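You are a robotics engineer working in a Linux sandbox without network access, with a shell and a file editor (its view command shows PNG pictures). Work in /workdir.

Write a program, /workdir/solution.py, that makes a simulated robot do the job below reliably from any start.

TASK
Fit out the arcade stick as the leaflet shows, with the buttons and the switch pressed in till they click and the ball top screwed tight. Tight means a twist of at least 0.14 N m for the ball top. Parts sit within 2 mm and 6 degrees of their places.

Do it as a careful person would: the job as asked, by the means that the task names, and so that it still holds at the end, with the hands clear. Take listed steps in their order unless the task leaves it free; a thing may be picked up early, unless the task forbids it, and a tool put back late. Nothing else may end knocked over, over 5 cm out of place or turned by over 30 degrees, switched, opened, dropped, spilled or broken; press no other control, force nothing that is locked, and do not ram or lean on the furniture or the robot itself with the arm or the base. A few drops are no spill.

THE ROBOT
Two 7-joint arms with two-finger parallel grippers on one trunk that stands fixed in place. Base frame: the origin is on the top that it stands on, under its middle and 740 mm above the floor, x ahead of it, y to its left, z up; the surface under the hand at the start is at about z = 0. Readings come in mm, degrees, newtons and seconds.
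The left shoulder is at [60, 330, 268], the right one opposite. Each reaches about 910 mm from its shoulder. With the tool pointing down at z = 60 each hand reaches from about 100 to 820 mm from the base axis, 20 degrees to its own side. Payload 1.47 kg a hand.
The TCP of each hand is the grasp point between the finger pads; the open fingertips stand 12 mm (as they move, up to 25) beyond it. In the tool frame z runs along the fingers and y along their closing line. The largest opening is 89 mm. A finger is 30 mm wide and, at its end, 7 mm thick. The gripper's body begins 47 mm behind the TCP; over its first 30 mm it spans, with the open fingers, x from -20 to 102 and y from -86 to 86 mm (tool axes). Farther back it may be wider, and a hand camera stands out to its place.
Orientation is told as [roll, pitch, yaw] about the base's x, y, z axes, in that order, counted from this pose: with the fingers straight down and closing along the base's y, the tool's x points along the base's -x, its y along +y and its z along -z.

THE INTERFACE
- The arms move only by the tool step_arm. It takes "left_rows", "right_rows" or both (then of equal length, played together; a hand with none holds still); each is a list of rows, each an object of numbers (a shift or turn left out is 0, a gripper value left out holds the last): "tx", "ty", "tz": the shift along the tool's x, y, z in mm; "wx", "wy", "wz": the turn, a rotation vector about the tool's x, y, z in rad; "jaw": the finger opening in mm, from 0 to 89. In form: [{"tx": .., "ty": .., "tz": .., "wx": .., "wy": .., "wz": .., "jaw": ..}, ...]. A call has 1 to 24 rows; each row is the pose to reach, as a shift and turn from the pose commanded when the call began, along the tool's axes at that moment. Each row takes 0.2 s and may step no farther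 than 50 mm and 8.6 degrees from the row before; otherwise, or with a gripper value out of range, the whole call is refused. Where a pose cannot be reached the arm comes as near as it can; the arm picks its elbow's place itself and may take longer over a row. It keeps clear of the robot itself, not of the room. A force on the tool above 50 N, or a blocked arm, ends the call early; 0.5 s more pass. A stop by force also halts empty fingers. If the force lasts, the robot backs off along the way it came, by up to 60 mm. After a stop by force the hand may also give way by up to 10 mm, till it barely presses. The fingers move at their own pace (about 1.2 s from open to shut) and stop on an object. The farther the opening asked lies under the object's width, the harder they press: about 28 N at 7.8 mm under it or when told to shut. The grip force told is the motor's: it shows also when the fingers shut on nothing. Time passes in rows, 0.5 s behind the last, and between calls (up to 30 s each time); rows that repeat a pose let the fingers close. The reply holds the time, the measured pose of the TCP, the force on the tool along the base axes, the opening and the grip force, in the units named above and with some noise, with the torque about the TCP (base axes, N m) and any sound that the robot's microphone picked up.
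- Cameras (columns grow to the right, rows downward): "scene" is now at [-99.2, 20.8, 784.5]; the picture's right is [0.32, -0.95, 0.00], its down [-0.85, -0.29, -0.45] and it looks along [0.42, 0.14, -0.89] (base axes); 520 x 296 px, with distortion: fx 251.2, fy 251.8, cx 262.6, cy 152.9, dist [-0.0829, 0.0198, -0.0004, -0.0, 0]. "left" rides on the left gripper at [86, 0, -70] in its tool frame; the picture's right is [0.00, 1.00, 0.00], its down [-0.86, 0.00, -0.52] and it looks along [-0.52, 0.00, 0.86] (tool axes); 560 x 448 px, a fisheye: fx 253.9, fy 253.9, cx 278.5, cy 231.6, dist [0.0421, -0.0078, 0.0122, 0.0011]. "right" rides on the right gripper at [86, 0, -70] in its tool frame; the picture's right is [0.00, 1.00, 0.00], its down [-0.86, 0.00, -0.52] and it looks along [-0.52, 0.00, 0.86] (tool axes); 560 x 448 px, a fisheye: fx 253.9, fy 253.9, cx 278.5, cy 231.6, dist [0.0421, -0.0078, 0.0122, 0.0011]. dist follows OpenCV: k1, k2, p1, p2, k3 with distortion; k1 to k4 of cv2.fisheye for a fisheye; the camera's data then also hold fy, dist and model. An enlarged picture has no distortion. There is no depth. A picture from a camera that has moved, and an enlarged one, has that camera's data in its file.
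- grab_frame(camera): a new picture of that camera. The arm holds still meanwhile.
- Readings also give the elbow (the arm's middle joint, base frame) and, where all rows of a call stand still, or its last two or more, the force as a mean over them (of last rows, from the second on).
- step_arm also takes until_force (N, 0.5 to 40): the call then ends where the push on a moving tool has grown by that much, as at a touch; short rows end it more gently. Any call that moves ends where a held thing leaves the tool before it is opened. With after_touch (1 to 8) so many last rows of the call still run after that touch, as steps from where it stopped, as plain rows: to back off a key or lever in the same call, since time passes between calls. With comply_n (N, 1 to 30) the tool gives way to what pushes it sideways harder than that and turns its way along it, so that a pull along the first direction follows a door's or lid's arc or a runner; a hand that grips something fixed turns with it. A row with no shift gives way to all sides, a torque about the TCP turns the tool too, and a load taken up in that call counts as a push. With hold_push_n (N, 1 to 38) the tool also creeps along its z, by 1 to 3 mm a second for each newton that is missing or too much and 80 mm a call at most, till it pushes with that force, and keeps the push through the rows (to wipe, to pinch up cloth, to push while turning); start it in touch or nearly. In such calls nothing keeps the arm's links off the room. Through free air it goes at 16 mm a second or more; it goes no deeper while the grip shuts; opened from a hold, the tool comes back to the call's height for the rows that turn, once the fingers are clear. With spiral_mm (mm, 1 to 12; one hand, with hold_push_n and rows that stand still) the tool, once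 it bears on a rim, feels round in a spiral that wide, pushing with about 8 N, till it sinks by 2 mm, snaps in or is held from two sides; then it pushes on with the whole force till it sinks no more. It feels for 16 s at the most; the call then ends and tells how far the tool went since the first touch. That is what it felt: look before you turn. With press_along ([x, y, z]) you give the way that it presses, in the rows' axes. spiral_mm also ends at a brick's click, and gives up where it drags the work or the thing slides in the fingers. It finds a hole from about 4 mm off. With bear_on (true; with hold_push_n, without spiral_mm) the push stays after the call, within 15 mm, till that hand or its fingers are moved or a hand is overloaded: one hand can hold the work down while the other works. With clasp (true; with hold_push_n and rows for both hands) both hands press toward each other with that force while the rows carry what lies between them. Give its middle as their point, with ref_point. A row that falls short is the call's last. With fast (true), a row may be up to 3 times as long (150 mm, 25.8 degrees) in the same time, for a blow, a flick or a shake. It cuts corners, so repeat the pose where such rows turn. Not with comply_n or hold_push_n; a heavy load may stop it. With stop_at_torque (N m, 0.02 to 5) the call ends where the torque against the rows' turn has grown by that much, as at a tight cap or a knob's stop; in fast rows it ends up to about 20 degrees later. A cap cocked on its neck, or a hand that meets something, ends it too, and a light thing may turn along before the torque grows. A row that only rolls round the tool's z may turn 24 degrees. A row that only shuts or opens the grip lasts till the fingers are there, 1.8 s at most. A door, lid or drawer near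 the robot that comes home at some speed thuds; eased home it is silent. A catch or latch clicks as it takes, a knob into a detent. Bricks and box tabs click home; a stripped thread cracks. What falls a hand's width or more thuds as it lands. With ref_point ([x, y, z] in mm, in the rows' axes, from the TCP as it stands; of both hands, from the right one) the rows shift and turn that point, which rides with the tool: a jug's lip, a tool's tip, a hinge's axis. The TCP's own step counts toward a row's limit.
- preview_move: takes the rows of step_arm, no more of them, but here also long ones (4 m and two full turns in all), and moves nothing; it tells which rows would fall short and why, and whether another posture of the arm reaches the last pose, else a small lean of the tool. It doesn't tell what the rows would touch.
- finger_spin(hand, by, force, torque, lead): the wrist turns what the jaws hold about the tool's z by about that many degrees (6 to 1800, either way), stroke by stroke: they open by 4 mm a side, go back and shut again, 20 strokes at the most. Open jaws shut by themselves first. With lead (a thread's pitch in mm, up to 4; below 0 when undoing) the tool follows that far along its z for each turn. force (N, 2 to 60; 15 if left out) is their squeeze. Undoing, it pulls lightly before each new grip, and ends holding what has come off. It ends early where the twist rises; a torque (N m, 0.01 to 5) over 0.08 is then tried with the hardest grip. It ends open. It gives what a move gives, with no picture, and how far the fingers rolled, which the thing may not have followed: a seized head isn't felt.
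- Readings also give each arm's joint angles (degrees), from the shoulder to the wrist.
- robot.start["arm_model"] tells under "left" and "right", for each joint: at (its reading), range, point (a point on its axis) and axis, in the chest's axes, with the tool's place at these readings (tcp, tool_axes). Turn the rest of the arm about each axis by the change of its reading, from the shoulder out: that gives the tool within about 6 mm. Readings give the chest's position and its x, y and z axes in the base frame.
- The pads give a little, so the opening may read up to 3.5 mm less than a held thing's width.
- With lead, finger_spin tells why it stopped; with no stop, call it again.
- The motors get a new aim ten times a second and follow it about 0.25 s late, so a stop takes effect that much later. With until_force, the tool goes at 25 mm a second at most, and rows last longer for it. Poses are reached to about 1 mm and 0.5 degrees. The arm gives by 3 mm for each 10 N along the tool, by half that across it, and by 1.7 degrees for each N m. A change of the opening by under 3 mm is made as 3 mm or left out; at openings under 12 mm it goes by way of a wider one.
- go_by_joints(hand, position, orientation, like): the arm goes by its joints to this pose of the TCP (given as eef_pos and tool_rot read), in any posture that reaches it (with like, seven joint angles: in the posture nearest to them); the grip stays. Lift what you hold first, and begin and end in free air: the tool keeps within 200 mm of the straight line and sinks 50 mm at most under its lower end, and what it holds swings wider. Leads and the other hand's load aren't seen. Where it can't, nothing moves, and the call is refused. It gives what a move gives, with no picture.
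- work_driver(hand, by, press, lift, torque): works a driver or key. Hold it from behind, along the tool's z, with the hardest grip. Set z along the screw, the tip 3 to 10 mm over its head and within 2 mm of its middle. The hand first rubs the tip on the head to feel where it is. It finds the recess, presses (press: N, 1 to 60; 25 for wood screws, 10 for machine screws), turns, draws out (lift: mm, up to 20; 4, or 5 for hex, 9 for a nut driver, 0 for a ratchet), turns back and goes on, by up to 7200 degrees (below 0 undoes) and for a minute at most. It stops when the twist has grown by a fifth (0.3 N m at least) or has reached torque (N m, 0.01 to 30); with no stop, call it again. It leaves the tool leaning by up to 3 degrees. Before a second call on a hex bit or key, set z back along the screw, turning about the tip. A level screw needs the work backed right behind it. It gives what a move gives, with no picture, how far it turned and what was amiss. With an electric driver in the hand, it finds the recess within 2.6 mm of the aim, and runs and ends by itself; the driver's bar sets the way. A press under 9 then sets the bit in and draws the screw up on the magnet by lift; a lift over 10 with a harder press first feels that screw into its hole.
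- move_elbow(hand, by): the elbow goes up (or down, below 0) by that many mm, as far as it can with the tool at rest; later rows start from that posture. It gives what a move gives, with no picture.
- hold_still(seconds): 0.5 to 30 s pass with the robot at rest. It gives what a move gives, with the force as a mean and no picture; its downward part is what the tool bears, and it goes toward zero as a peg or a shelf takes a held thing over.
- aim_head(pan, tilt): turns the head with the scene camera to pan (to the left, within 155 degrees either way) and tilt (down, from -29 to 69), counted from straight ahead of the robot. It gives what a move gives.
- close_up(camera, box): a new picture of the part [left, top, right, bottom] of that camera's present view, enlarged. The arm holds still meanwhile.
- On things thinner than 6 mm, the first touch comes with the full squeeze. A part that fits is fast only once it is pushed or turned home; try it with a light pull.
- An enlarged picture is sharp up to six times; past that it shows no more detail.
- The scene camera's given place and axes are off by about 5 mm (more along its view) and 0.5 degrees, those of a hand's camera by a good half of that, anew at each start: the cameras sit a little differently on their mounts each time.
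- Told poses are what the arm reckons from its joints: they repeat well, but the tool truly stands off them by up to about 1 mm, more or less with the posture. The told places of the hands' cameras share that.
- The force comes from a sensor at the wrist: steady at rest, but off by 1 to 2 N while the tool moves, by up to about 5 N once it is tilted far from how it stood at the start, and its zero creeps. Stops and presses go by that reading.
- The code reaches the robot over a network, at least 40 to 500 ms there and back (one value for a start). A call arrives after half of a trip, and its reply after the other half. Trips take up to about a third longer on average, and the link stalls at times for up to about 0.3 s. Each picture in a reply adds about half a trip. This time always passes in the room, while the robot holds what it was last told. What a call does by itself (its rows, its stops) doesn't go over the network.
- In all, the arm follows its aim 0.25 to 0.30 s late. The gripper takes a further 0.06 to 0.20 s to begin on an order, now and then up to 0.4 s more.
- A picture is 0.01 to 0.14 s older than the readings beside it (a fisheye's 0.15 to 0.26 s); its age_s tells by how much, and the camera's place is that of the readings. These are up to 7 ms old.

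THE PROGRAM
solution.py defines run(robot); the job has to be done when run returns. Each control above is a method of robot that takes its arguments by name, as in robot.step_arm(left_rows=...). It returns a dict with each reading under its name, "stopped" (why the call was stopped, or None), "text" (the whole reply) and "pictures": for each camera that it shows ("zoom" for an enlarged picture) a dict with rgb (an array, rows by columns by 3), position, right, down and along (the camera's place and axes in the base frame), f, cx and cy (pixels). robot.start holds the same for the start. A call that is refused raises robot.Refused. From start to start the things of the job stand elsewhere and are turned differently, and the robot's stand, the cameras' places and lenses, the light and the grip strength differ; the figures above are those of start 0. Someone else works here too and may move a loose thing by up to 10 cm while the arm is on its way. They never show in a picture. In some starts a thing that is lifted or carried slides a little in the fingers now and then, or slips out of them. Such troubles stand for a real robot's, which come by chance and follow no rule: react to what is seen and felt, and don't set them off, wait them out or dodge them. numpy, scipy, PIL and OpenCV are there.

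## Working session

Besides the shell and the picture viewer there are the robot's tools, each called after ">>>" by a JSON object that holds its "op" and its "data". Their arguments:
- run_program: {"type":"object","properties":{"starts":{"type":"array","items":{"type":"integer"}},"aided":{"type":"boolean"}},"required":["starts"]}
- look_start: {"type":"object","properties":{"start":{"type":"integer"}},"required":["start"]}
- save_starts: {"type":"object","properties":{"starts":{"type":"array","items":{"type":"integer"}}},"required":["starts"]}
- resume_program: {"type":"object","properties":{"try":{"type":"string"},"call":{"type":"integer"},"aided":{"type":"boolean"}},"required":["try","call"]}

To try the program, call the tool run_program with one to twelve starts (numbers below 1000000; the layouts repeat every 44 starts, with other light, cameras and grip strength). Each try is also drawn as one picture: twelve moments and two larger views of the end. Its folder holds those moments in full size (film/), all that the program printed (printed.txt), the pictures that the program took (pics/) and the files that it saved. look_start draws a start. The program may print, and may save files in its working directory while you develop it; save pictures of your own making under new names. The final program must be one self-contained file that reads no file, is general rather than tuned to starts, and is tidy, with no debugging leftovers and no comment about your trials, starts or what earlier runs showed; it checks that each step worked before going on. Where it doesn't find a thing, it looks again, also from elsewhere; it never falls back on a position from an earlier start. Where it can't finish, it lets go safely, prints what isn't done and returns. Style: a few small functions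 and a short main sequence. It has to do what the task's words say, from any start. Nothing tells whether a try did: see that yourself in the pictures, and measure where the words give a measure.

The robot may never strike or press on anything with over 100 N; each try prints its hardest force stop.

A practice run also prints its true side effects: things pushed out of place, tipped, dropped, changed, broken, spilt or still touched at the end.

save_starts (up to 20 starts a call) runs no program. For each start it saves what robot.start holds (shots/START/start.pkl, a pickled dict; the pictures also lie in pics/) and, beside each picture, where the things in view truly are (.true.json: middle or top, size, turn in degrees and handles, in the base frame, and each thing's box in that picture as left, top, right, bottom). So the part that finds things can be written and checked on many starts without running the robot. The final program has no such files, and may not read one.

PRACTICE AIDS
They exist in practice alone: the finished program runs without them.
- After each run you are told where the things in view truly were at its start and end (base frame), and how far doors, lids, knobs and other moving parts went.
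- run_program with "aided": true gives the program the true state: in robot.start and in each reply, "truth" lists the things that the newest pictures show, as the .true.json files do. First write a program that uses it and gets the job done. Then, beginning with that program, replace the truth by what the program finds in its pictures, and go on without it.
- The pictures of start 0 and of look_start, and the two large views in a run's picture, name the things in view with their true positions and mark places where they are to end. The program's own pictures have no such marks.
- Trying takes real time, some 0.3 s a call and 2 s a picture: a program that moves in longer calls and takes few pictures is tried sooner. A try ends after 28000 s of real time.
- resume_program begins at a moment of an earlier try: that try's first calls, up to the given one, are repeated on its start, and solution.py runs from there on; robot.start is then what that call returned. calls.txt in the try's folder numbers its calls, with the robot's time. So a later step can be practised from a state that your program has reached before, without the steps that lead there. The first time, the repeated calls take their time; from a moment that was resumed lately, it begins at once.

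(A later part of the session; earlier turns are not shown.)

```bash
cd /workdir && cat dev/src/17_parts.py dev/src/20_hand.py dev/src/30_bench.py
```

```text
# ---------------------------------------------------------------- the parts

# A shape is a stack of convex pieces, of which the trim is not of the part's colour. patch: its radius seen
# from above; waist: the height at which it is gripped; lying: the tilts at which it rests, besides upright.
Shape = namedtuple("Shape", "name pieces trim patch waist lying")


def button(name, r):
    pieces = [lathe((r - 1.8, 0), (r, 1.8), (r, 7.8)), lathe((r, 7.8), (r, 19)),
              lathe((r + 1.8, 19), (r + 1.8, 21.2), (r + 1.2, 22)),
              lathe((r - 2.5, 22), (r - 2.5, 25.5), (r - 3.1, 26), (r / 3, 27))]
    return Shape(name, pieces, [0], r, 20.5, [85, 180])


def slab(*sections):
    """The corners of the oblongs (half depth, half width, height) of a square piece."""
    return np.vstack([box((-x, x), (-y, y), [z]) for x, y, z in sections])


LARGE, SMALL = button("large button", 14.7), button("small button", 11.7)
SWITCH = Shape("switch", [slab((6.4, 9.4, 0), (6.4, 9.4, 2.4)), slab((6.4, 9.4, 2.4), (6.4, 9.4, 13.8)),
                          slab((6.4, 9.4, 13.8), (6.4, 9.4, 15.4)), slab((8, 11, 15.4), (8, 11, 17.8)),
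                          slab((4.5, 8, 17.8), (4.5, 8, 21), (3.8, 7.4, 22))], [0, 2, 3], 8, 16.6, [84, 180])
SLEEVE = Shape("sleeve", [lathe((6.25, 0), (6.25, 31))], [], 6, 24, [90])
WASHER = Shape("washer", [lathe((18.95, 0), (18.95, 2))], [], 17, 1, [])
BALL = Shape("ball", [lathe(*[(17.45 * np.sin(a), 16.6 + 17.45 * np.cos(a)) for a in np.linspace(0, 2.83, 22)])],
             [], 15, 16.6, range(15, 181, 15))
TABLE_SPREAD = (4, 4, 2, 5, 5, 10)
SLIPS = [(0, 1, 2, 0, 0, 0), (0, 1, 2, 0, 6, 0), (2, 1, 2, 0, 6, 0)]


class Part:
    """A loose part and its place on the case. Its frame has z up along its axis, from the middle of its foot."""

    def __init__(self, shape, colour, place):
        self.shape, self.colour, self.place = shape, colour, place
        self.points = np.vstack(shape.pieces)
        self.middle = np.array([0, 0, shape.waist if shape is BALL else self.points[:, 2].max() / 2])
        self.yaws = range(0, 360, 90 if shape is SWITCH else 15)
        self.last_seen, self.bad_grips, self.offered_by = None, [], None

    def __str__(self):
        return f"the {self.colour} {self.shape.name}"

    def mask(self, view):
        """Where a view shows the part's colour; glare is bridged, thin dark lines are left out."""
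        colours = [self.colour, *["purple"] * (self.colour in ("blue", "red")), *["white"] * (self.shape is WASHER)]
        mask = np.isin(view.labels if self.colour in ("black", "white") else view.tints, list(map(COLOURS.index, colours)))
        if self.shape is not SWITCH:
            mask = grown(grown(opened(mask, 2), 20), -20)
        if self.shape.trim:
            value = view.rgb.max(axis=2)
            mask &= value > 0.8 * cv2.morphologyEx(value, cv2.MORPH_CLOSE, disc(12))
        return blur(mask, 1)

    def paint(self, view, pose):
        """A picture of the pieces' numbers (-1 for none), and their outlines as points and as pixels."""
        image, hulls = np.full(view.rgb.shape[:2], -1, np.int16), {}
        level = moved(inv(pose), view.pose[:3, 3])[2]
        gaps = [max(piece[:, 2].min() - level, level - piece[:, 2].max()) for piece in self.shape.pieces]
        for number in np.argsort(gaps)[::-1]:
            pixels = np.clip(view.pixels(moved(pose, self.shape.pieces[number])), -1e4, 1e4)
            order = cv2.convexHull(np.float32(pixels), returnPoints=False).ravel()
            cv2.fillConvexPoly(image, np.int32(pixels[order] * 16), int(number), shift=4)
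            hulls[number] = self.shape.pieces[number][[*order, order[0]]], pixels[[*order, order[0]]]
        return image, hulls

    def coloured(self, numbers):
        return (numbers >= 0) & ~np.isin(numbers, self.shape.trim)

    def outline(self, view, pose):
        """Points along the border of the part's colour, and their outward directions in the picture."""
        image, hulls = self.paint(view, pose)
        found = []
        for number, (corners, pixels) in hulls.items():
            sides = np.diff(pixels, axis=0)
            lengths = norm(sides, axis=1) + 1e-9
            index = np.interp(np.arange(0, lengths.sum(), 5), np.r_[0, np.cumsum(lengths)], np.arange(len(pixels)))
            side = index.astype(int)
            points = corners[side] + np.diff(corners, axis=0)[side] * (index - side)[:, None]
            normals = (sides[:, ::-1] * (1, -1) / lengths[:, None])[side]
            pixels = view.pixels(moved(pose, points))
            inner, outer = cv2.remap(image, np.float32([pixels - 1.5 * normals, pixels + 2 * normals]), None, cv2.INTER_NEAREST)
            border = (inner == number) & (self.coloured(inner) != self.coloured(outer)) & view.shows(pixels)
            found.append(np.c_[points, normals * (-1 if number in self.shape.trim else 1)][border])
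        return np.hsplit(np.vstack(found), [3])

    def match(self, view, mask, pose):
        """Slides the part, at its height, onto the patch of its colour: (score, pose)."""
        inner, patch = (cv2.resize(np.float32(image), None, fx=0.25, fy=0.25, interpolation=cv2.INTER_AREA)
                        for image in (self.coloured(self.paint(view, pose)[0]), mask * view.in_sight))
        kernel = 1.6 * inner - 0.6 * cv2.dilate(inner, disc(30 if self.shape is SWITCH else 8))
        scores = cv2.matchTemplate(np.pad(patch, 45), kernel / (inner.sum() + 1), cv2.TM_CCORR)
        _, score, _, best = cv2.minMaxLoc(scores)
        centre, *aside = view.pixels(moved(pose, self.middle) + [(0, 0, 0), (1, 0, 0), (0, 1, 0)])
        return score, shift(*np.linalg.solve(np.transpose(aside - centre), 4 * np.subtract(best, 45))) @ pose

    def refine(self, views, pose, spread=TABLE_SPREAD, axes=None):
        spread = np.multiply(spread, [1, 1, 1, *[self.shape is not BALL] * 3])
        fitted, share = fit(self, views, pose, spread, [2, 1.5, 1, 0.6], axes)
        unseen_roll = 0 if self.shape is SWITCH else spin_of(inv(pose) @ fitted)[2]
        return fitted @ turn(z=-unseen_roll), share

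    def merit(self, pose, share):
        """A fit's share, less something for an unlikely way to rest."""
        return share - 0.1 * min(abs(tilt_of(pose) - tilt) / 10 + (tilt == 180) * 2 for tilt in [0, *self.shape.lying])

    def recognise(self, view, near):
        """The part's pose in a close-up of a place, whichever way up it lies, and that pose's merit."""
        square = self.shape is SWITCH
        ways = [turn(z=yaw) @ turn(y=tilt) @ turn(z=roll)
                for tilt in ([0] if self.shape is BALL else [0, *self.shape.lying])
                for yaw in range(0, 360 if tilt % 180 else 180 if square else 1, 15)
                for roll in ((0, 90) if square and tilt % 180 else (0,))]
        mask, guesses = self.mask(view), []
        for way in ways:
            foot = (*moved(way, self.middle)[:2], moved(way, self.points)[:, 2].min())
            guesses.append(self.match(view, mask, shift(*near - foot) @ way))
        guesses = guesses[:1] + sorted(guesses[1:], key=lambda guess: -guess[0])[:4]
        fits = [(*self.refine([view], pose), score) for score, pose in guesses if score > 0.3]
        fits = [(pose, self.merit(pose, share), score) for pose, share, score in fits]
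        return max(fits, key=lambda entry: entry[1] + entry[2] / 2, default=(None, 0))[:2]

    def confirm(self, first, second, pose):
        """Betters the pose seen in a first view with a second one."""
        guesses = pose, self.match(second, self.mask(second), pose)[1]
        again, share = max((self.refine([second], guess) for guess in guesses), key=lambda result: result[1])
        if share < 0.5 or again[:3, 2] @ pose[:3, 2] < 0.97:
            raise Trouble("it is not as it first seemed")
        middles = np.array([moved(pose, self.middle), moved(again, self.middle)])
        rays = middles - [first.pose[:3, 3], second.pose[:3, 3]]
        across = np.array([1.003 * np.eye(3) - np.outer(ray, ray) / (ray @ ray) for ray in rays])
        middle = np.linalg.solve(across.sum(axis=0), np.einsum("nij,nj->i", across, middles))
        both, joint_share = self.refine([first, second], shift(*middle - middles[1]) @ again)
        return both if joint_share > 0.7 * share else again

    def squared(self, pose):
        """The pose without a lean that is too slight to be sure of; a round part's with its y level."""
        if tilt_of(pose) < 5:
            way = turn(z=np.degrees(np.arctan2(pose[1, 0], pose[0, 0])))
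        else:
            way = shift(*-pose[:3, 3]) @ pose if self.shape is SWITCH else standing((0, 0, 0), pose[:3, 2])
        return shift(*moved(pose, self.middle)) @ way @ shift(*-self.middle)

    def with_bore(self, view, pose):
        """A ball's pose, turned as the dark bore in a view tells; the very same pose if it shows no bore."""
        if self.shape is not BALL:
            return pose
        centre = moved(pose, self.middle)
        toward = standing((0, 0, 0), view.pose[:3, 3] - centre)
        x, y = np.mgrid[-1.5:1.5:0.02, -1.5:1.5:0.02]
        angle = np.hypot(x, y)
        directions = moved(toward, np.dstack([x * np.sinc(angle / np.pi), y * np.sinc(angle / np.pi), np.cos(angle)]))
        pixels = view.pixels(centre + 17.1 * directions).astype(np.float32)
        red, shown = sample(view.rgb[..., 0], pixels), (angle < 1.3) & (sample(view.in_sight, pixels) > 0.5)
        darkness = 1 - red / (cv2.morphologyEx(red, cv2.MORPH_CLOSE, disc(36)) + 1)
        _, numbers, stats, _ = cv2.connectedComponentsWithStats(np.uint8(opened((darkness > 0.3) & shown, 8)))
        if len(stats) < 2 or stats[1:, 4].max() < 120:
            return pose
        bore = directions[numbers == 1 + stats[1:, 4].argmax()].mean(axis=0)
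        return standing(centre, -bore) @ shift(*-self.middle)


# ---------------------------------------------------------------- the hands

PARKED = np.array([80, 0, -168, 80, 0, 100, 0])
OPEN = 70


def fingertip(opening):
    """How far the fingertips stand beyond the TCP."""
    return np.interp(opening, [0, 13, 27, 50, 70, 89], [24.3, 25.2, 25.2, 22.9, 18.7, 12.3])


def prism(xs, *sections, spacing=8):
    """Points that fill a piece of the gripper: between xs, through sections (least y, greatest y, z)."""
    def spread(a, b):
        return np.linspace(a, b, int(np.abs(np.subtract(b, a)).max() / spacing) + 2)
    return np.vstack([box(spread(*xs), spread(low, high), [z])
                      for first, second in zip(sections, sections[1:]) for low, high, z in spread(first, second)])


def fingers(opening):
    """The pads and the brackets of the fingers, as convex pieces in the tool's frame."""
    tip, half = fingertip(opening), opening / 2
    pad = prism((-15, 15), (half, half + 7, tip), (half, half + 14, tip - 38))
    bracket = prism((-15, 15), (half, half + 14, tip - 38), (half, half + 38, tip - 56), (half, half + 42, -77))
    return [piece * (1, side, 1) for piece in (pad, bracket) for side in (1, -1)]


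HOUSING = np.vstack([prism((-20, 20), (-55, 55, -47), (-55, 55, -77), spacing=12),
                     prism((-40, 40), (-55, 55, -77), (-45, 45, -150), (-45, 45, -290), spacing=20),
                     prism((-62, -40), (-25, 25, -90), (-25, 25, -130), spacing=20),
                     prism((66, 104), (-18, 18, -47), (-18, 18, -95), spacing=12)])


@lru_cache
def gripper(opening):
    return np.vstack([HOUSING, *fingers(opening)])


class Hand:
    """One arm with its gripper and its camera."""

    def __init__(self, robot, name):
        self.robot, self.name, self.reading = robot, name, robot.start
        self.arm = robot.start["arm_model"][name]
        self.side = 1 if name == "left" else -1
        self.shoulder = np.add(self.arm["point"][0], robot.start["chest position"])
        self.lens = robot.start["pictures"][name]
        self.eye = inv(self.pose) @ camera_pose(self.pose, self.lens)
        self.mount, self.gains = np.eye(4), None
        self.part, self.hold, self.clicked = None, None, False

    def __getitem__(self, key):
        return self.reading[f"{self.name}_{key}"]

    @property
    def pose(self):
        pose = shift(*self["eef_pos"])
        pose[:3, :3] = Rotation.from_euler("xyz", self["tool_rot"], degrees=True).as_matrix()
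        return pose @ DOWN

    @property
    def parked(self):
        return abs(self["joint angles"][0] + self["joint angles"][2] - PARKED[0] - PARKED[2]) < 10 and self.pose[2, 3] > 400

    @property
    def load(self):
        """The held part's points in the tool's frame."""
        return moved(inv(self.hold), self.part.points) if self.part else np.empty((0, 3))

    def forward(self, joints):
        """The tool's pose, and the joints' points and axes, at these joint angles."""
        frame, points, axes = shift(*self.robot.start["chest position"]), [], []
        for axis, point, angle in zip(self.arm["axis"], self.arm["point"], np.subtract(joints, self.arm["at"])):
            points.append(moved(frame, point))
            axes.append(frame[:3, :3] @ axis)
            link = np.eye(4)
            link[:3, :3] = cv2.Rodrigues(np.multiply(axis, np.radians(angle)))[0]
            link[:3, 3] = point - link[:3, :3] @ point
            frame = frame @ link
        tool = shift(*self.arm["tcp"])
        tool[:3, :3] = np.transpose(self.arm["tool_axes"])
        return frame @ tool, np.array(points), np.array(axes)

    def solve(self, pose):
        """Joint angles for a pose, elbow up and well inside the joints' ranges, or None."""
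        x, y, _ = moved(pose, (0, 0, -200)) - self.shoulder
        joints = np.array([-self.side * np.degrees(np.arctan2(y, x)), 10, 0, 70, 0, 60, 0])
        low, high = np.transpose(self.arm["range"])
        for count in range(30):
            tool, points, axes = self.forward(joints)
            twist = spin_of(pose @ inv(tool))
            error = np.r_[pose[:3, 3] - tool[:3, 3], 200 * np.radians(twist)]
            if norm(error) < 0.2:
                room = np.minimum(joints - low, high - joints)
                return joints if (room > [15, 10, 0, 6, 40, 10, 20]).all() and joints[3] > 15 else None
            slopes = np.vstack([np.cross(axes, tool[:3, 3] - points).T, 200 * axes.T]) * [1, 1, 0, 1, 1, 1, 1]
            change = np.degrees(slopes.T @ np.linalg.solve(slopes @ slopes.T + 25 * np.eye(6), error))
            joints += change * min(1, 25 / np.abs(change[:6]).max()) if count else np.eye(7)[6] * (twist @ axes[6])
            joints[6] = (joints[6] + 180) % 360 - 180
        return None

    def strain(self, pose):
        """A cost for how awkward a pose is: the wrist is best at middle reach, the camera outward."""
        out = (moved(pose, (0, 0, -290)) - self.shoulder)[:2]
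        return abs(norm(out) - 420) / 6 - 10 * pose[:2, 0] @ out / norm(out) + 25 * self.parked

    def forearm(self, joints):
        """Points along the underside of the forearm."""
        elbow, wrist = self.forward(joints)[1][[3, 5]]
        return (np.linspace(elbow, wrist, 8)[:, None] + box((-40, 40), (-40, 40), [-55])).reshape(-1, 3)

    def note(self, reply):
        """Takes in the reply to a move; gives why it was stopped, if it was."""
        self.reading = reply
        self.clicked |= "snap" in str(reply.get("heard"))
        if self.part and "left the tool" in str(reply["stopped"]):
            raise Trouble("it slipped out of the fingers")
        return reply["stopped"]

    def step(self, rows, **options):
        return self.note(self.robot.step_arm(**{f"{self.name}_rows": rows}, **options))

    def rows_to(self, pose, stride=45):
        """Rows along the straight line to a pose."""
        way = inv(self.pose) @ pose
        length, angle = norm(way[:3, 3]), norm(spin_of(way))
        count = int(max(length / stride, angle / 8)) + 1
        shares = np.arange(1, count + 1) / count
        whole = np.r_[way[:3, 3], np.radians(spin_of(way))]
        return [dict(zip(("tx", "ty", "tz", "wx", "wy", "wz"), (whole * share).tolist())) for share in shares]

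    def move(self, pose, stride=45, **options):
        """Goes straight to a pose; tells whether it got there."""
        rows = self.rows_to(pose, stride)
        if self.step(rows[:24], **options):
            return False
        return self.move(pose, stride, **options) if len(rows) > 24 else norm((self.pose - pose)[:3, 3]) < 3

    def swing(self, joints, pose=None):
        """Goes by the joints to a posture, or to a pose that lies near it."""
        start = np.array(self["joint angles"])
        stops = np.linspace(start, joints, int(abs((joints - start)[[0, 2]].sum()) / 55) + 2)[1:]
        for stop in stops:
            aim = pose if pose is not None and np.allclose(stop, joints) else self.forward(stop)[0]
            angles = Rotation.from_matrix((aim @ DOWN)[:3, :3]).as_euler("xyz", degrees=True)
            try:
                reply = self.robot.go_by_joints(hand=self.name, position=aim[:3, 3].tolist(),
                                                orientation=angles.tolist(), like=stop.tolist())
            except self.robot.Refused as refusal:
                raise NoWay(str(refusal))
            if self.note(reply):
                raise Trouble(reply["stopped"])

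    def go(self, pose):
        """Swings to a pose in free air."""
        joints = self.solve(pose)
        if joints is None:
            raise NoWay("out of reach")
        self.swing(joints, pose)

    def jaw(self, opening):
        if abs(opening - self["grip_width"]) > 2:
            self.step([{"jaw": float(opening)}] * 2)

    def outward(self, bearing, radius, height):
        """A pose round the shoulder, the tool down and the camera outward; the bearing counts toward the middle."""
        return shift(*self.shoulder[:2]) @ turn(z=-self.side * bearing) @ shift(radius, 0, height) @ turn(z=180) @ DOWN

    def look(self, point=None, radius=0):
        """A picture: all that the camera sees, or a close-up round a point."""
        self.reading = self.robot.hold_still(seconds=0.5)
        if point is None:
            view = View(self, self.robot.grab_frame(camera=self.name)["pictures"][self.name])
            view.hiding = [self.load] if self.part else []
            return view
        eye = self.pose @ self.eye @ self.mount
        centre = project(self.lens, moved(inv(eye), [point]))[0]
        half = max(40, self.lens["f"] * radius / norm(point - eye[:3, 3]))
        corners = np.clip([centre - half, centre + half], 0, self.lens["rgb"].shape[1::-1])
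        reply = self.robot.close_up(camera=self.name, box=corners.astype(int).ravel().tolist())
        return View(self, reply["pictures"]["zoom"])


# ---------------------------------------------------------------- the bench

CELL, CORNER = 2, np.array([-160, -760])
CELLS = np.moveaxis(np.mgrid[CORNER[0]:800:CELL, CORNER[1]:800:CELL, 0:1], 0, -1)[:, :, 0].astype(np.float32)
MARGINS = (4, 10, 22)
THING = 38


def disc(radius):
    return cv2.getStructuringElement(cv2.MORPH_ELLIPSE, (2 * round(radius / CELL) + 1,) * 2)


def within(point, radius):
    """The cells that lie this near a point."""
    return norm(CELLS[..., :2] - point[:2], axis=2) < radius


def grown(mask, radius):
    return (cv2.dilate if radius > 0 else cv2.erode)(np.uint8(mask), disc(abs(radius))) > 0


def opened(mask, radius):
    """The mask without its patches that are narrower than a disc."""
    return grown(grown(mask, -radius), radius)


class Bench:
    """A plan of the table made from several wide pictures: each cell's colour and how high things stand on it."""

    def __init__(self, views, case, hands):
        self.case, on_case = case, case.covers(CELLS)
        self.cells = CELLS + np.multiply.outer(11 + PANEL * on_case, (0, 0, 1))
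        votes = sum(self.poll(view) for view in views)
        self.shares = dict(zip(COLOURS, votes / (votes.sum(axis=0) + 0.2)))
        taken = (self.shares["table"] + 0.5 * self.shares["tray"] < 0.22) & ~case.covers(CELLS, 6)
        self.large = opened(grown(grown(taken, 4), -4), 32)
        coloured = sum(self.shares[colour] for colour in COLOURS[3:]) > 0.4
        self.things = (opened(taken, 4) & ~grown(self.large, 14) | grown(self.large, -12)
                       | grown(opened(coloured & ~case.covers(CELLS, 14), 2), 2))
        tray = opened(self.shares["tray"] > self.shares["table"], 6)
        rims = grown(tray, 2) & ~grown(tray, -2) | self.large
        self.fixed = np.max([4 * tray, 8 * rims, self.tall_things()], axis=0)
        mast = 150 * within((0, 0), 52) + 450 * (CELLS[..., 0] < 0) * (abs(CELLS[..., 1]) < 35)
        self.robot = np.float32(mast + sum(260 * within(hand.shoulder, 60) for hand in hands))
        self.update()

    def tall_things(self):
        """The heights of the leaflets that lean behind the case, and of the wall."""
        x = CELLS[..., 0]
        leaflets = self.large & (x > self.case.pose[0, 3] + 150)
        depth = x - np.maximum.accumulate(np.where(leaflets, CORNER[0], x))
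        wall = x > x[opened(self.shares["table"] > 0.5, 20)].max()
        return np.maximum(leaflets * np.minimum(2.8 * depth + 11, 275), 1000 * wall)

    def update(self):
        """Works the heights out anew."""
        room = np.float32(np.max([self.fixed, THING * self.things, PANEL * self.case.covers(CELLS)], axis=0))
        for place in self.case.filled():
            room[within(place, 17)] = PANEL + 8
        room[within(moved(self.case.pose, (*SHAFT, 0)), 8)] = SHAFT_TOP
        self.heights = np.maximum(room, self.robot)
        self.swollen = np.array([cv2.dilate(room, disc(4)), *(cv2.dilate(self.heights, disc(margin)) for margin in MARGINS)])

    def poll(self, view):
        """What one picture says of each cell's colour, weighted by how squarely it looks at it."""
        rays = view.pose[:3, 3] - self.cells
        hidden = self.case.covers(self.cells + rays * (PANEL - self.cells[..., 2:]) / rays[..., 2:])
        pixels = view.pixels(self.cells).astype(np.float32)
        weight = sample(view.in_sight, pixels) * np.clip(2.5 * rays[..., 2] / norm(rays, axis=2) - 1, 0, 1)
        weight[hidden & (self.cells[..., 2] < PANEL)] = 0
        labels = cv2.remap(np.uint8(view.labels), pixels, None, cv2.INTER_NEAREST)
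        return np.equal.outer(range(len(COLOURS)), labels) * np.float32(weight)

    def spots(self, colour, radius):
        """Places where a patch of about this colour and radius lies, the likeliest first."""
        inner, ring = disc(radius), disc(radius + 14) - np.pad(disc(radius + 6), 4)
        share = np.where(self.case.covers(CELLS, 4) & (colour == "black") & (self.shares["white"] > 0.5), 1, self.shares[colour])
        score = cv2.filter2D(share, -1, inner / inner.sum()) - cv2.filter2D(share, -1, ring / ring.sum())
        peaks = (score == cv2.dilate(score, disc(radius + 4))) & (score > 0.15)
        score -= 0.6 * (grown(self.large, -6) | (self.fixed > 20) | self.case.covers(CELLS, 16))
        score -= np.maximum(norm(CELLS[..., :2] - self.case.pose[:2, 3], axis=2) - 420, 0) / 400
        spots = []
        for spot in self.cells[peaks][np.argsort(-score[peaks])] - (0, 0, 9):
            if all(norm(other - spot) > 14 for other in spots + self.case.filled(or_dark=colour == "black")):
                spots.append(spot)
        return spots

    def forget(self, point, radius):
        """Takes a part off the plan."""
        self.things = opened(self.things & ~within(point, radius + 19), 2)
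        for share in self.shares.values():
            share[within(point, radius + 8)] = 0
        self.update()

    def block(self, point):
        """Notes a thing that the pictures did not show."""
        self.things |= within(point, 30)
        self.update()

    def intrusion(self, points):
        """How deep the points reach into the room's things; then into these or the robot, for each of the MARGINS."""
        rows, columns = np.clip((points[:, :2] - CORNER) / CELL + 0.5, 0, np.subtract(CELLS.shape[:2], 1)).astype(int).T
        return np.maximum(self.swollen[:, rows, columns] - points[:, 2], 0).max(axis=1)
```

```bash
cd /workdir && cat dev/src/40_route.py dev/src/50_find.py dev/src/60_move.py
```

```text
# ---------------------------------------------------------------- finding the way

FREE_AIR = 155


def raised(pose, height=FREE_AIR):
    return shift(z=max(0, height - pose[2, 3])) @ pose


def crowding(bench, points):
    """A cost for how near these points come to things; infinite where they would hit."""
    depths = bench.intrusion(points)[1:]
    return np.inf if depths[0] > 7 else 30 * depths[0] + np.dot(depths[1:] > 4, (25, 10))


def reaches(hand, bench, pose):
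    """Whether the arm can take this pose, and come down to it from free air."""
    joints = hand.solve(pose)
    return joints is not None and not bench.intrusion(hand.forearm(joints))[0] and hand.solve(raised(pose)) is not None


def leg_is_clear(hand, bench, start, end):
    cloud = np.vstack([gripper(round(hand["grip_width"])), hand.load])
    for joints in np.linspace(start, end, int(np.abs(np.subtract(end, start)).max() / 4) + 2)[1:-1]:
        if bench.intrusion(np.vstack([moved(hand.forward(joints)[0], cloud) - (0, 0, 8), hand.forearm(joints)]))[0]:
            return False
    return True


def rise(hand, height=FREE_AIR):
    if hand.pose[2, 3] < height - 5:
        hand.move(raised(hand.pose, height))


def travel(hand, bench, goal=None):
    """Lifts the tool and takes it by the lowest clear way to above the goal; with no goal, parks the arm."""
    def above(pose, height):
        out = pose[:2, 3] - hand.shoulder[:2]
        inward = out * (np.clip(norm(out), 300, 800 - 0.6 * height) / norm(out) - 1)
        return hand.solve(shift(*inward) @ raised(pose, height))

    rise(hand)
    start, goal = hand.pose, None if goal is None else raised(goal)
    ends = [[start]] if goal is None else [[goal], [start], [start, goal]]
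    detours = ([above(pose, height) for pose in poses] for height in (230, 360) for poses in ends)
    for route in itertools.chain([[]], detours, [[hand.solve(hand.outward(20, 350, 400))]]):
        stops = [hand["joint angles"], *route, PARKED if goal is None else hand.solve(goal)]
        if all(stop is not None for stop in stops) and all(leg_is_clear(hand, bench, *leg) for leg in zip(stops, stops[1:])):
            try:
                for joints in route:
                    hand.swing(joints)
                return hand.swing(stops[-1], goal)
            except NoWay:
                continue
    raise NoWay("there is no clear way")


class Job:
    """The hands, and what they have seen of the case and the bench."""

    def __init__(self, robot):
        self.hands = [Hand(robot, "right"), Hand(robot, "left")]
        self.case, self.bench, self.looks = Case(), None, []

    def other(self, hand):
        return self.hands[hand is self.hands[0]]

    def park(self, hand):
        if not hand.parked:
            travel(hand, self.bench) if self.bench else hand.swing(PARKED)

    def bring(self, hand, goal):
        """Takes a hand to above a goal, with the other one out of its way."""
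        self.park(self.other(hand))
        travel(hand, self.bench, goal)

    def first_reached(self, choices):
        """Brings a hand to above the cheapest of the choices (cost, hand, pose, ...) that it can get to."""
        choices = sorted((choice for choice in choices if choice[0] < np.inf), key=lambda choice: choice[0])
        for choice in itertools.islice((choice for choice in choices if reaches(choice[1], self.bench, choice[2])), 8):
            try:
                self.bring(*choice[1:3])
                return choice[1:]
            except NoWay:
                continue
        raise NoWay("no hand gets there")


# ---------------------------------------------------------------- looking for things

SURVEY = [(-45, 400), (-5, 430), (25, 400), (45, 560), (55, 380), (80, 300)]


def calibrate(hand, case):
    """Finds how the hand's camera truly sits, from pictures of the panel all round."""
    out = moved(case.pose, (-20, -50, 0))[:2] - hand.shoulder[:2]
    above = hand.outward(-hand.side * np.degrees(np.arctan2(out[1], out[0])), np.clip(norm(out), 300, 600), 340)
    hand.go(above)
    views = []
    for yaw in (-135, -45, 45, 135):
        hand.go(shift(z=-150) @ above @ turn(z=yaw))
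        views.append(hand.look())
    hand.go(above)
    case.find(views)
    case.pose, _ = fit(case, views, case.pose, [5, 5, 0, 0, 0, 2, 3, 3, 4, 0.4, 0.4, 0.4], [10, 5, 2, 1])


def survey(job):
    """Looks the whole table over with both hands, and draws up its plan."""
    views = []
    for hand in job.hands:
        job.park(job.other(hand))
        if job.bench:
            job.bring(hand, hand.outward(*SURVEY[0], 340))
        for bearing, radius in SURVEY:
            hand.go(hand.outward(bearing, radius, 340))
            views.append(hand.look())
        if hand.gains is None:
            hand.gains = white_balance(views[-len(SURVEY):])
            job.case.find(views)
            calibrate(hand, job.case)
    if job.bench:
        job.case.find(views)
    job.bench = Bench(views, job.case, job.hands)


def alike(rays, ray):
    """A cost for looking along a ray from much the same side as before."""
    return sum(100 * max(0, old[:2] @ ray[:2] / norm(old[:2]) / norm(ray[:2])) ** 2 for old in rays)


def viewpoints(job, point):
    """Poses from which a hand sees a point aslant and from a new side, as (cost, hand, pose)."""
    seen_from = [ray for spot, ray in job.looks if norm(spot - point) < 25]
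    for yaw, back, height in itertools.product(range(0, 360, 30), (20, 70, 120), (FREE_AIR, 230, 320)):
        pose = shift(*point[:2]) @ turn(z=yaw) @ shift(-back, 0, max(height, point[2] + 130)) @ DOWN
        ray = moved(pose, CAMERA) - point
        sight = point + np.outer(np.linspace(35, 200, 30), ray / norm(ray)) - (0, 0, 10)
        cost = crowding(job.bench, moved(pose, gripper(OPEN))) + min(5 * job.bench.intrusion(sight)[1], 200)
        cost += height / 2 + abs(back - 70) / 2 + alike(seen_from, ray)
        for hand in job.hands:
            yield cost + hand.strain(pose), hand, pose


def inspect(job, part, spot, least_merit):
    """A close-up of a spot and the part's pose in it, from more sides where in doubt; None if it is not there."""
    rivals = [Part(shape, colour, None) for shape, colour, _ in LEAFLET if colour == part.colour and shape is not part.shape]
    for _ in range(3):
        hand, _ = job.first_reached(viewpoints(job, spot))
        hand.jaw(OPEN)
        view = hand.look(spot + (0, 0, 12), 40)
        job.looks.append((spot, view.pose[:3, 3] - spot))
        pose, merit = part.recognise(view, spot + (0, 0, 10 * (part.shape is WASHER)))
        if merit < 0.4 or rivals and rivals[0].recognise(view, spot)[1] > max(merit, 0.7):
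            return None
        if merit > least_merit:
            return view, pose
        spot = np.r_[moved(pose, part.middle)[:2], spot[2]]
    return None


def find(job, part):
    """Looks where the part was last seen or else at the likely spots, then over the whole table anew."""
    for again, least_merit in enumerate((0.72, 0.72, 0.6)):
        if again:
            survey(job)
        spots = job.bench.spots(part.colour, part.shape.patch)[:5] if part.last_seen is None else [part.last_seen]
        for spot in spots:
            try:
                found = inspect(job, part, spot, least_merit)
            except NoWay:
                continue
            if found:
                part.last_seen = np.r_[moved(found[1], part.middle)[:2], spot[2]]
                job.bench.forget(part.last_seen, part.shape.patch)
                return found
        part.last_seen = None
    raise Lost("it is nowhere to be seen")


# ---------------------------------------------------------------- picking up and setting down
# A hold is the tool's pose in the part's frame.

SLANTS = [0, *(side * slant for slant in (15, 30, 35, 45, 60, 75, 90, 105, 125, 150) for side in (1, -1)), 180]
SPARE = 12


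def width_of(part, hold):
    return np.ptp(part.points @ hold[:3, 1])


def clearance(part, hold, way):
    """How far the gripper stays above the part's lowest point, with the part turned this way."""
    cloud = gripper(round(width_of(part, hold)))
    return moved(way @ hold, cloud)[:, 2].min() - moved(way, part.points)[:, 2].min()


def resting_ways(part, hold):
    """The ways in which the part can be set down from a hold, the most upright first."""
    yaw = -np.degrees(np.arctan2(hold[1, 2], hold[0, 2]))
    ways = (turn(y=tilt) @ turn(z=90 * round(yaw / 90) if part.shape is SWITCH else yaw) for tilt in [0, *part.shape.lying])
    return (way for way in ways if clearance(part, hold, way) > 1 or part.shape is WASHER)


def is_in_line(part, hold):
    """Whether the part can go to its place from this hold."""
    return tilt_of(hold) > (176 if part.shape is BALL else 166)


def holds(part):
    """The ways to hold a part, as (cost, hold); it costs most to have to set it down again."""
    pad_points = [(0, 6), (4, 5)] if part.shape is BALL else [(0, 3.5), (6, 3.5), (9, 2.6), (11.5, 3)]
    pad_points += [(5.5, -0.5)] * (part.shape is SWITCH)
    spins = [turn(z=yaw) for yaw in part.yaws]
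    for slant, (aside, inset) in itertools.product(SLANTS, {(side * x, z) for x, z in pad_points for side in (1, -1)}):
        hold = shift(z=part.shape.waist) @ turn(y=slant) @ DOWN
        hold = hold @ shift(aside, 0, inset - fingertip(width_of(part, hold)))
        way = next(resting_ways(part, hold), None)
        if way is not None and (inset > 0 if slant == 0 else part.shape is not WASHER):
            cost = 400 * (slant != 0) + 5 * tilt_of(way) + abs(aside) * (30 if part.shape is BALL and not slant else 4)
            yield from ((cost, spin @ hold) for spin in spins)
    if part.shape.lying and part.shape is not BALL:
        for spin, roll, aside in itertools.product(range(0, 360, 15), (90, -90), (0, 7, -7)):
            endwise = shift(*part.middle) @ turn(z=spin) @ turn(y=90) @ DOWN @ turn(z=roll)
            yield 950 + 4 * abs(aside), endwise @ shift(aside, 0, 3 - fingertip(27))


def grips(job, part, pose):
    """The ways to take a part as it lies, as (cost, hand, the tool's pose, the part's pose)."""
    place = moved(job.case.pose, (*part.place, 0))
    ends = [pose, pose @ shift(z=31) @ turn(y=180)] if part.shape is SLEEVE else [pose]
    for pose, (cost, hold) in itertools.product(ends, list(holds(part))):
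        tool = pose @ hold
        if tilt_of(tool) < 117 or abs(tool[2, 1]) > 0.4:
            continue
        if part.shape is not WASHER and clearance(part, hold, pose) < 1:
            continue
        cost += 180 - tilt_of(tool) + crowding(job.bench, moved(tool, gripper(round(width_of(part, hold)) + SPARE)))
        cost += alike([job.looks[-1][1]], tool[:3, 0]) / 4
        cost += sum(150 for bad in part.bad_grips if norm(moved(bad, PROBE) - moved(tool, PROBE), axis=1).max() < 25)
        for hand in job.hands:
            far = not 200 < norm((place - hand.shoulder)[:2]) < 680
            yield cost + hand.strain(tool) + 400 * (far and is_in_line(part, hold)), hand, tool, pose


PROBE = np.array([(40, 0, 20), (-40, 0, 20), (0, 0, -40)])


def grips_load(hand):
    return abs(hand["grip_width"] + 1 - width_of(hand.part, hand.hold)) < 4


def check_grip(hand):
    if not grips_load(hand):
        raise Trouble("it is not in the fingers")


def pick_up(job, part):
    """Finds the part, takes it and lifts it; gives the hand that holds it."""
    first, pose = find(job, part)
    hand, tool, pose = job.first_reached(grips(job, part, part.squared(part.with_bore(first, pose))))
    hold = inv(pose) @ tool
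    width = width_of(part, hold)
    part.bad_grips.append(tool)
    hand.jaw(width + SPARE)
    if not hand.move(shift(z=45) @ tool, until_force=10):
        raise Trouble("the hand does not get there")
    second = hand.look(moved(pose, part.middle), 40)
    seen = part.confirm(first, second, pose)
    if tilt_of(seen) < 5:
        seen = part.squared(seen)
    hand.move(shift(z=20) @ seen @ hold, until_force=8)
    hand.move(seen @ hold, until_force=6)
    if norm((hand.pose - seen @ hold)[:3, 3]) > (5 if part.shape is WASHER else 3):
        raise Trouble("the fingers do not get round it")
    hand.jaw(max(width - SPARE, 0))
    hand.part, hand.hold = part, inv(part.with_bore(second, seen)) @ hand.pose
    hand.hold = hand.hold @ shift(y=(hand.load[:, 1].min() + hand.load[:, 1].max()) / 2)
    check_grip(hand)
    rise(hand)
    check_grip(hand)
    part.bad_grips.pop()
    return hand


def look_at_load(hand):
    """Measures how the part has slid or turned in the fingers, taking the simplest change that fits."""
    check_grip(hand)
    part, expected = hand.part, hand.pose @ inv(hand.hold)
    view = hand.look(moved(expected, part.middle), 32)
    fits = [part.refine([view], shift(z=-slide) @ expected, spread, hand.pose) for spread in SLIPS for slide in (0, 3, 6)]
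    best = max(share for _, share in fits)
    if best > 0.4:
        hand.hold = inv(next(pose for pose, share in fits if share > 0.72 * best)) @ hand.pose


def show_ball(job, hand):
    """Holds the ball out for the other hand's camera, to see which way its bore points."""
    def facing(arm, aside, height):
        return shift(330, arm.side * aside, height) @ turn(z=90 * arm.side) @ turn(y=85) @ DOWN

    ball, looker = hand.part, job.other(hand)
    job.bring(hand, facing(hand, 60, 380))
    travel(looker, job.bench, facing(looker, 90, 330))
    looker.jaw(OPEN)
    check_grip(hand)
    expected = hand.pose @ inv(hand.hold)
    view = looker.look(moved(expected, ball.middle), 36)
    pose, _ = ball.refine([view], ball.match(view, ball.mask(view), expected)[1])
    turned = ball.with_bore(view, pose)
    if turned is pose:
        raise Trouble("its bore is not to be seen")
    if turned[:3, 2] @ pose[:3, 2] < np.cos(np.radians(5)):
        hand.hold = inv(turned) @ pose @ hand.hold


def let_go(hand):
    hand.jaw(width_of(hand.part, hand.hold) + SPARE)
    hand.part = None


def free_spots(job, part, way):
    """Level places with room round them, as (cost, point)."""
    room = CELL * cv2.distanceTransform(np.uint8(job.bench.heights == 0), cv2.DIST_L2, 3)
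    for spot, free in zip(CELLS[::12, ::12].reshape(-1, 3), room[::12, ::12].ravel()):
        if free > 30 and spot[0] > 130 and abs(spot[1]) < 480:
            yield 2 * max(0, 70 - free), spot
    if part.shape is SWITCH or tilt_of(way) < 5 and part.colour != "white" and part.shape.name not in ("ball", "washer"):
        yield from ((100, spot) for spot in moved(job.case.pose, [(-55, 45, PANEL), (50, 50, PANEL)]))


def landings(job, hand):
    """The ways to set the held part down where it is easy to take again, as (cost, hand, the tool's pose, the part's pose)."""
    part = hand.part
    place = moved(job.case.pose, (*part.place, 0))
    fitter = min(job.hands, key=lambda hand: abs(norm((place - hand.shoulder)[:2]) - 420))
    cloud = gripper(round(width_of(part, hand.hold)) + SPARE)
    for way in itertools.islice(resting_ways(part, hand.hold), 2):
        way = shift(*-moved(way, part.middle)[:2], -moved(way, part.points)[:, 2].min()) @ way
        for base, spot in free_spots(job, part, way):
            distances = [norm((spot - arm.shoulder)[:2]) for arm in (hand, fitter)]
            if min(distances) < 230 or max(distances) > 660:
                continue
            for yaw in range(0, 360, 30):
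                pose = shift(*spot) @ turn(z=yaw) @ way
                tool = pose @ hand.hold
                cost = base + 5 * tilt_of(way) + crowding(job.bench, moved(tool, cloud)) + hand.strain(tool)
                if tilt_of(way) > 45:
                    retake = standing(spot + (0, 0, 22), pose[:3, 2] * (1, 1, 0) + (0, 0, 0.7)) @ shift(z=10) @ DOWN
                    cost += min(crowding(job.bench, moved(retake, cloud)), 300)
                    cost += 100 * pose[:2, 2] @ (spot - fitter.shoulder)[:2] / distances[1]
                yield cost + abs(distances[1] - 420) / 6, hand, tool, pose


def set_down(job, hand):
    """Puts the held part on a free spot, as upright as the hold allows."""
    part = hand.part
    part.offered_by = None
    for _ in range(3):
        _, tool, pose = job.first_reached(landings(job, hand))
        check_grip(hand)
        if hand.move(shift(z=6) @ tool, until_force=5):
            hand.move(shift(z=-8) @ tool, stride=1, until_force=2.5)
        if hand.pose[2, 3] < tool[2, 3] + 10:
            let_go(hand)
            part.last_seen = np.r_[moved(pose, part.middle)[:2], moved(pose, part.points)[:, 2].min()]
            return rise(hand)
        job.bench.block(pose[:3, 3])
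    raise Trouble("there is no room to set it down")
```

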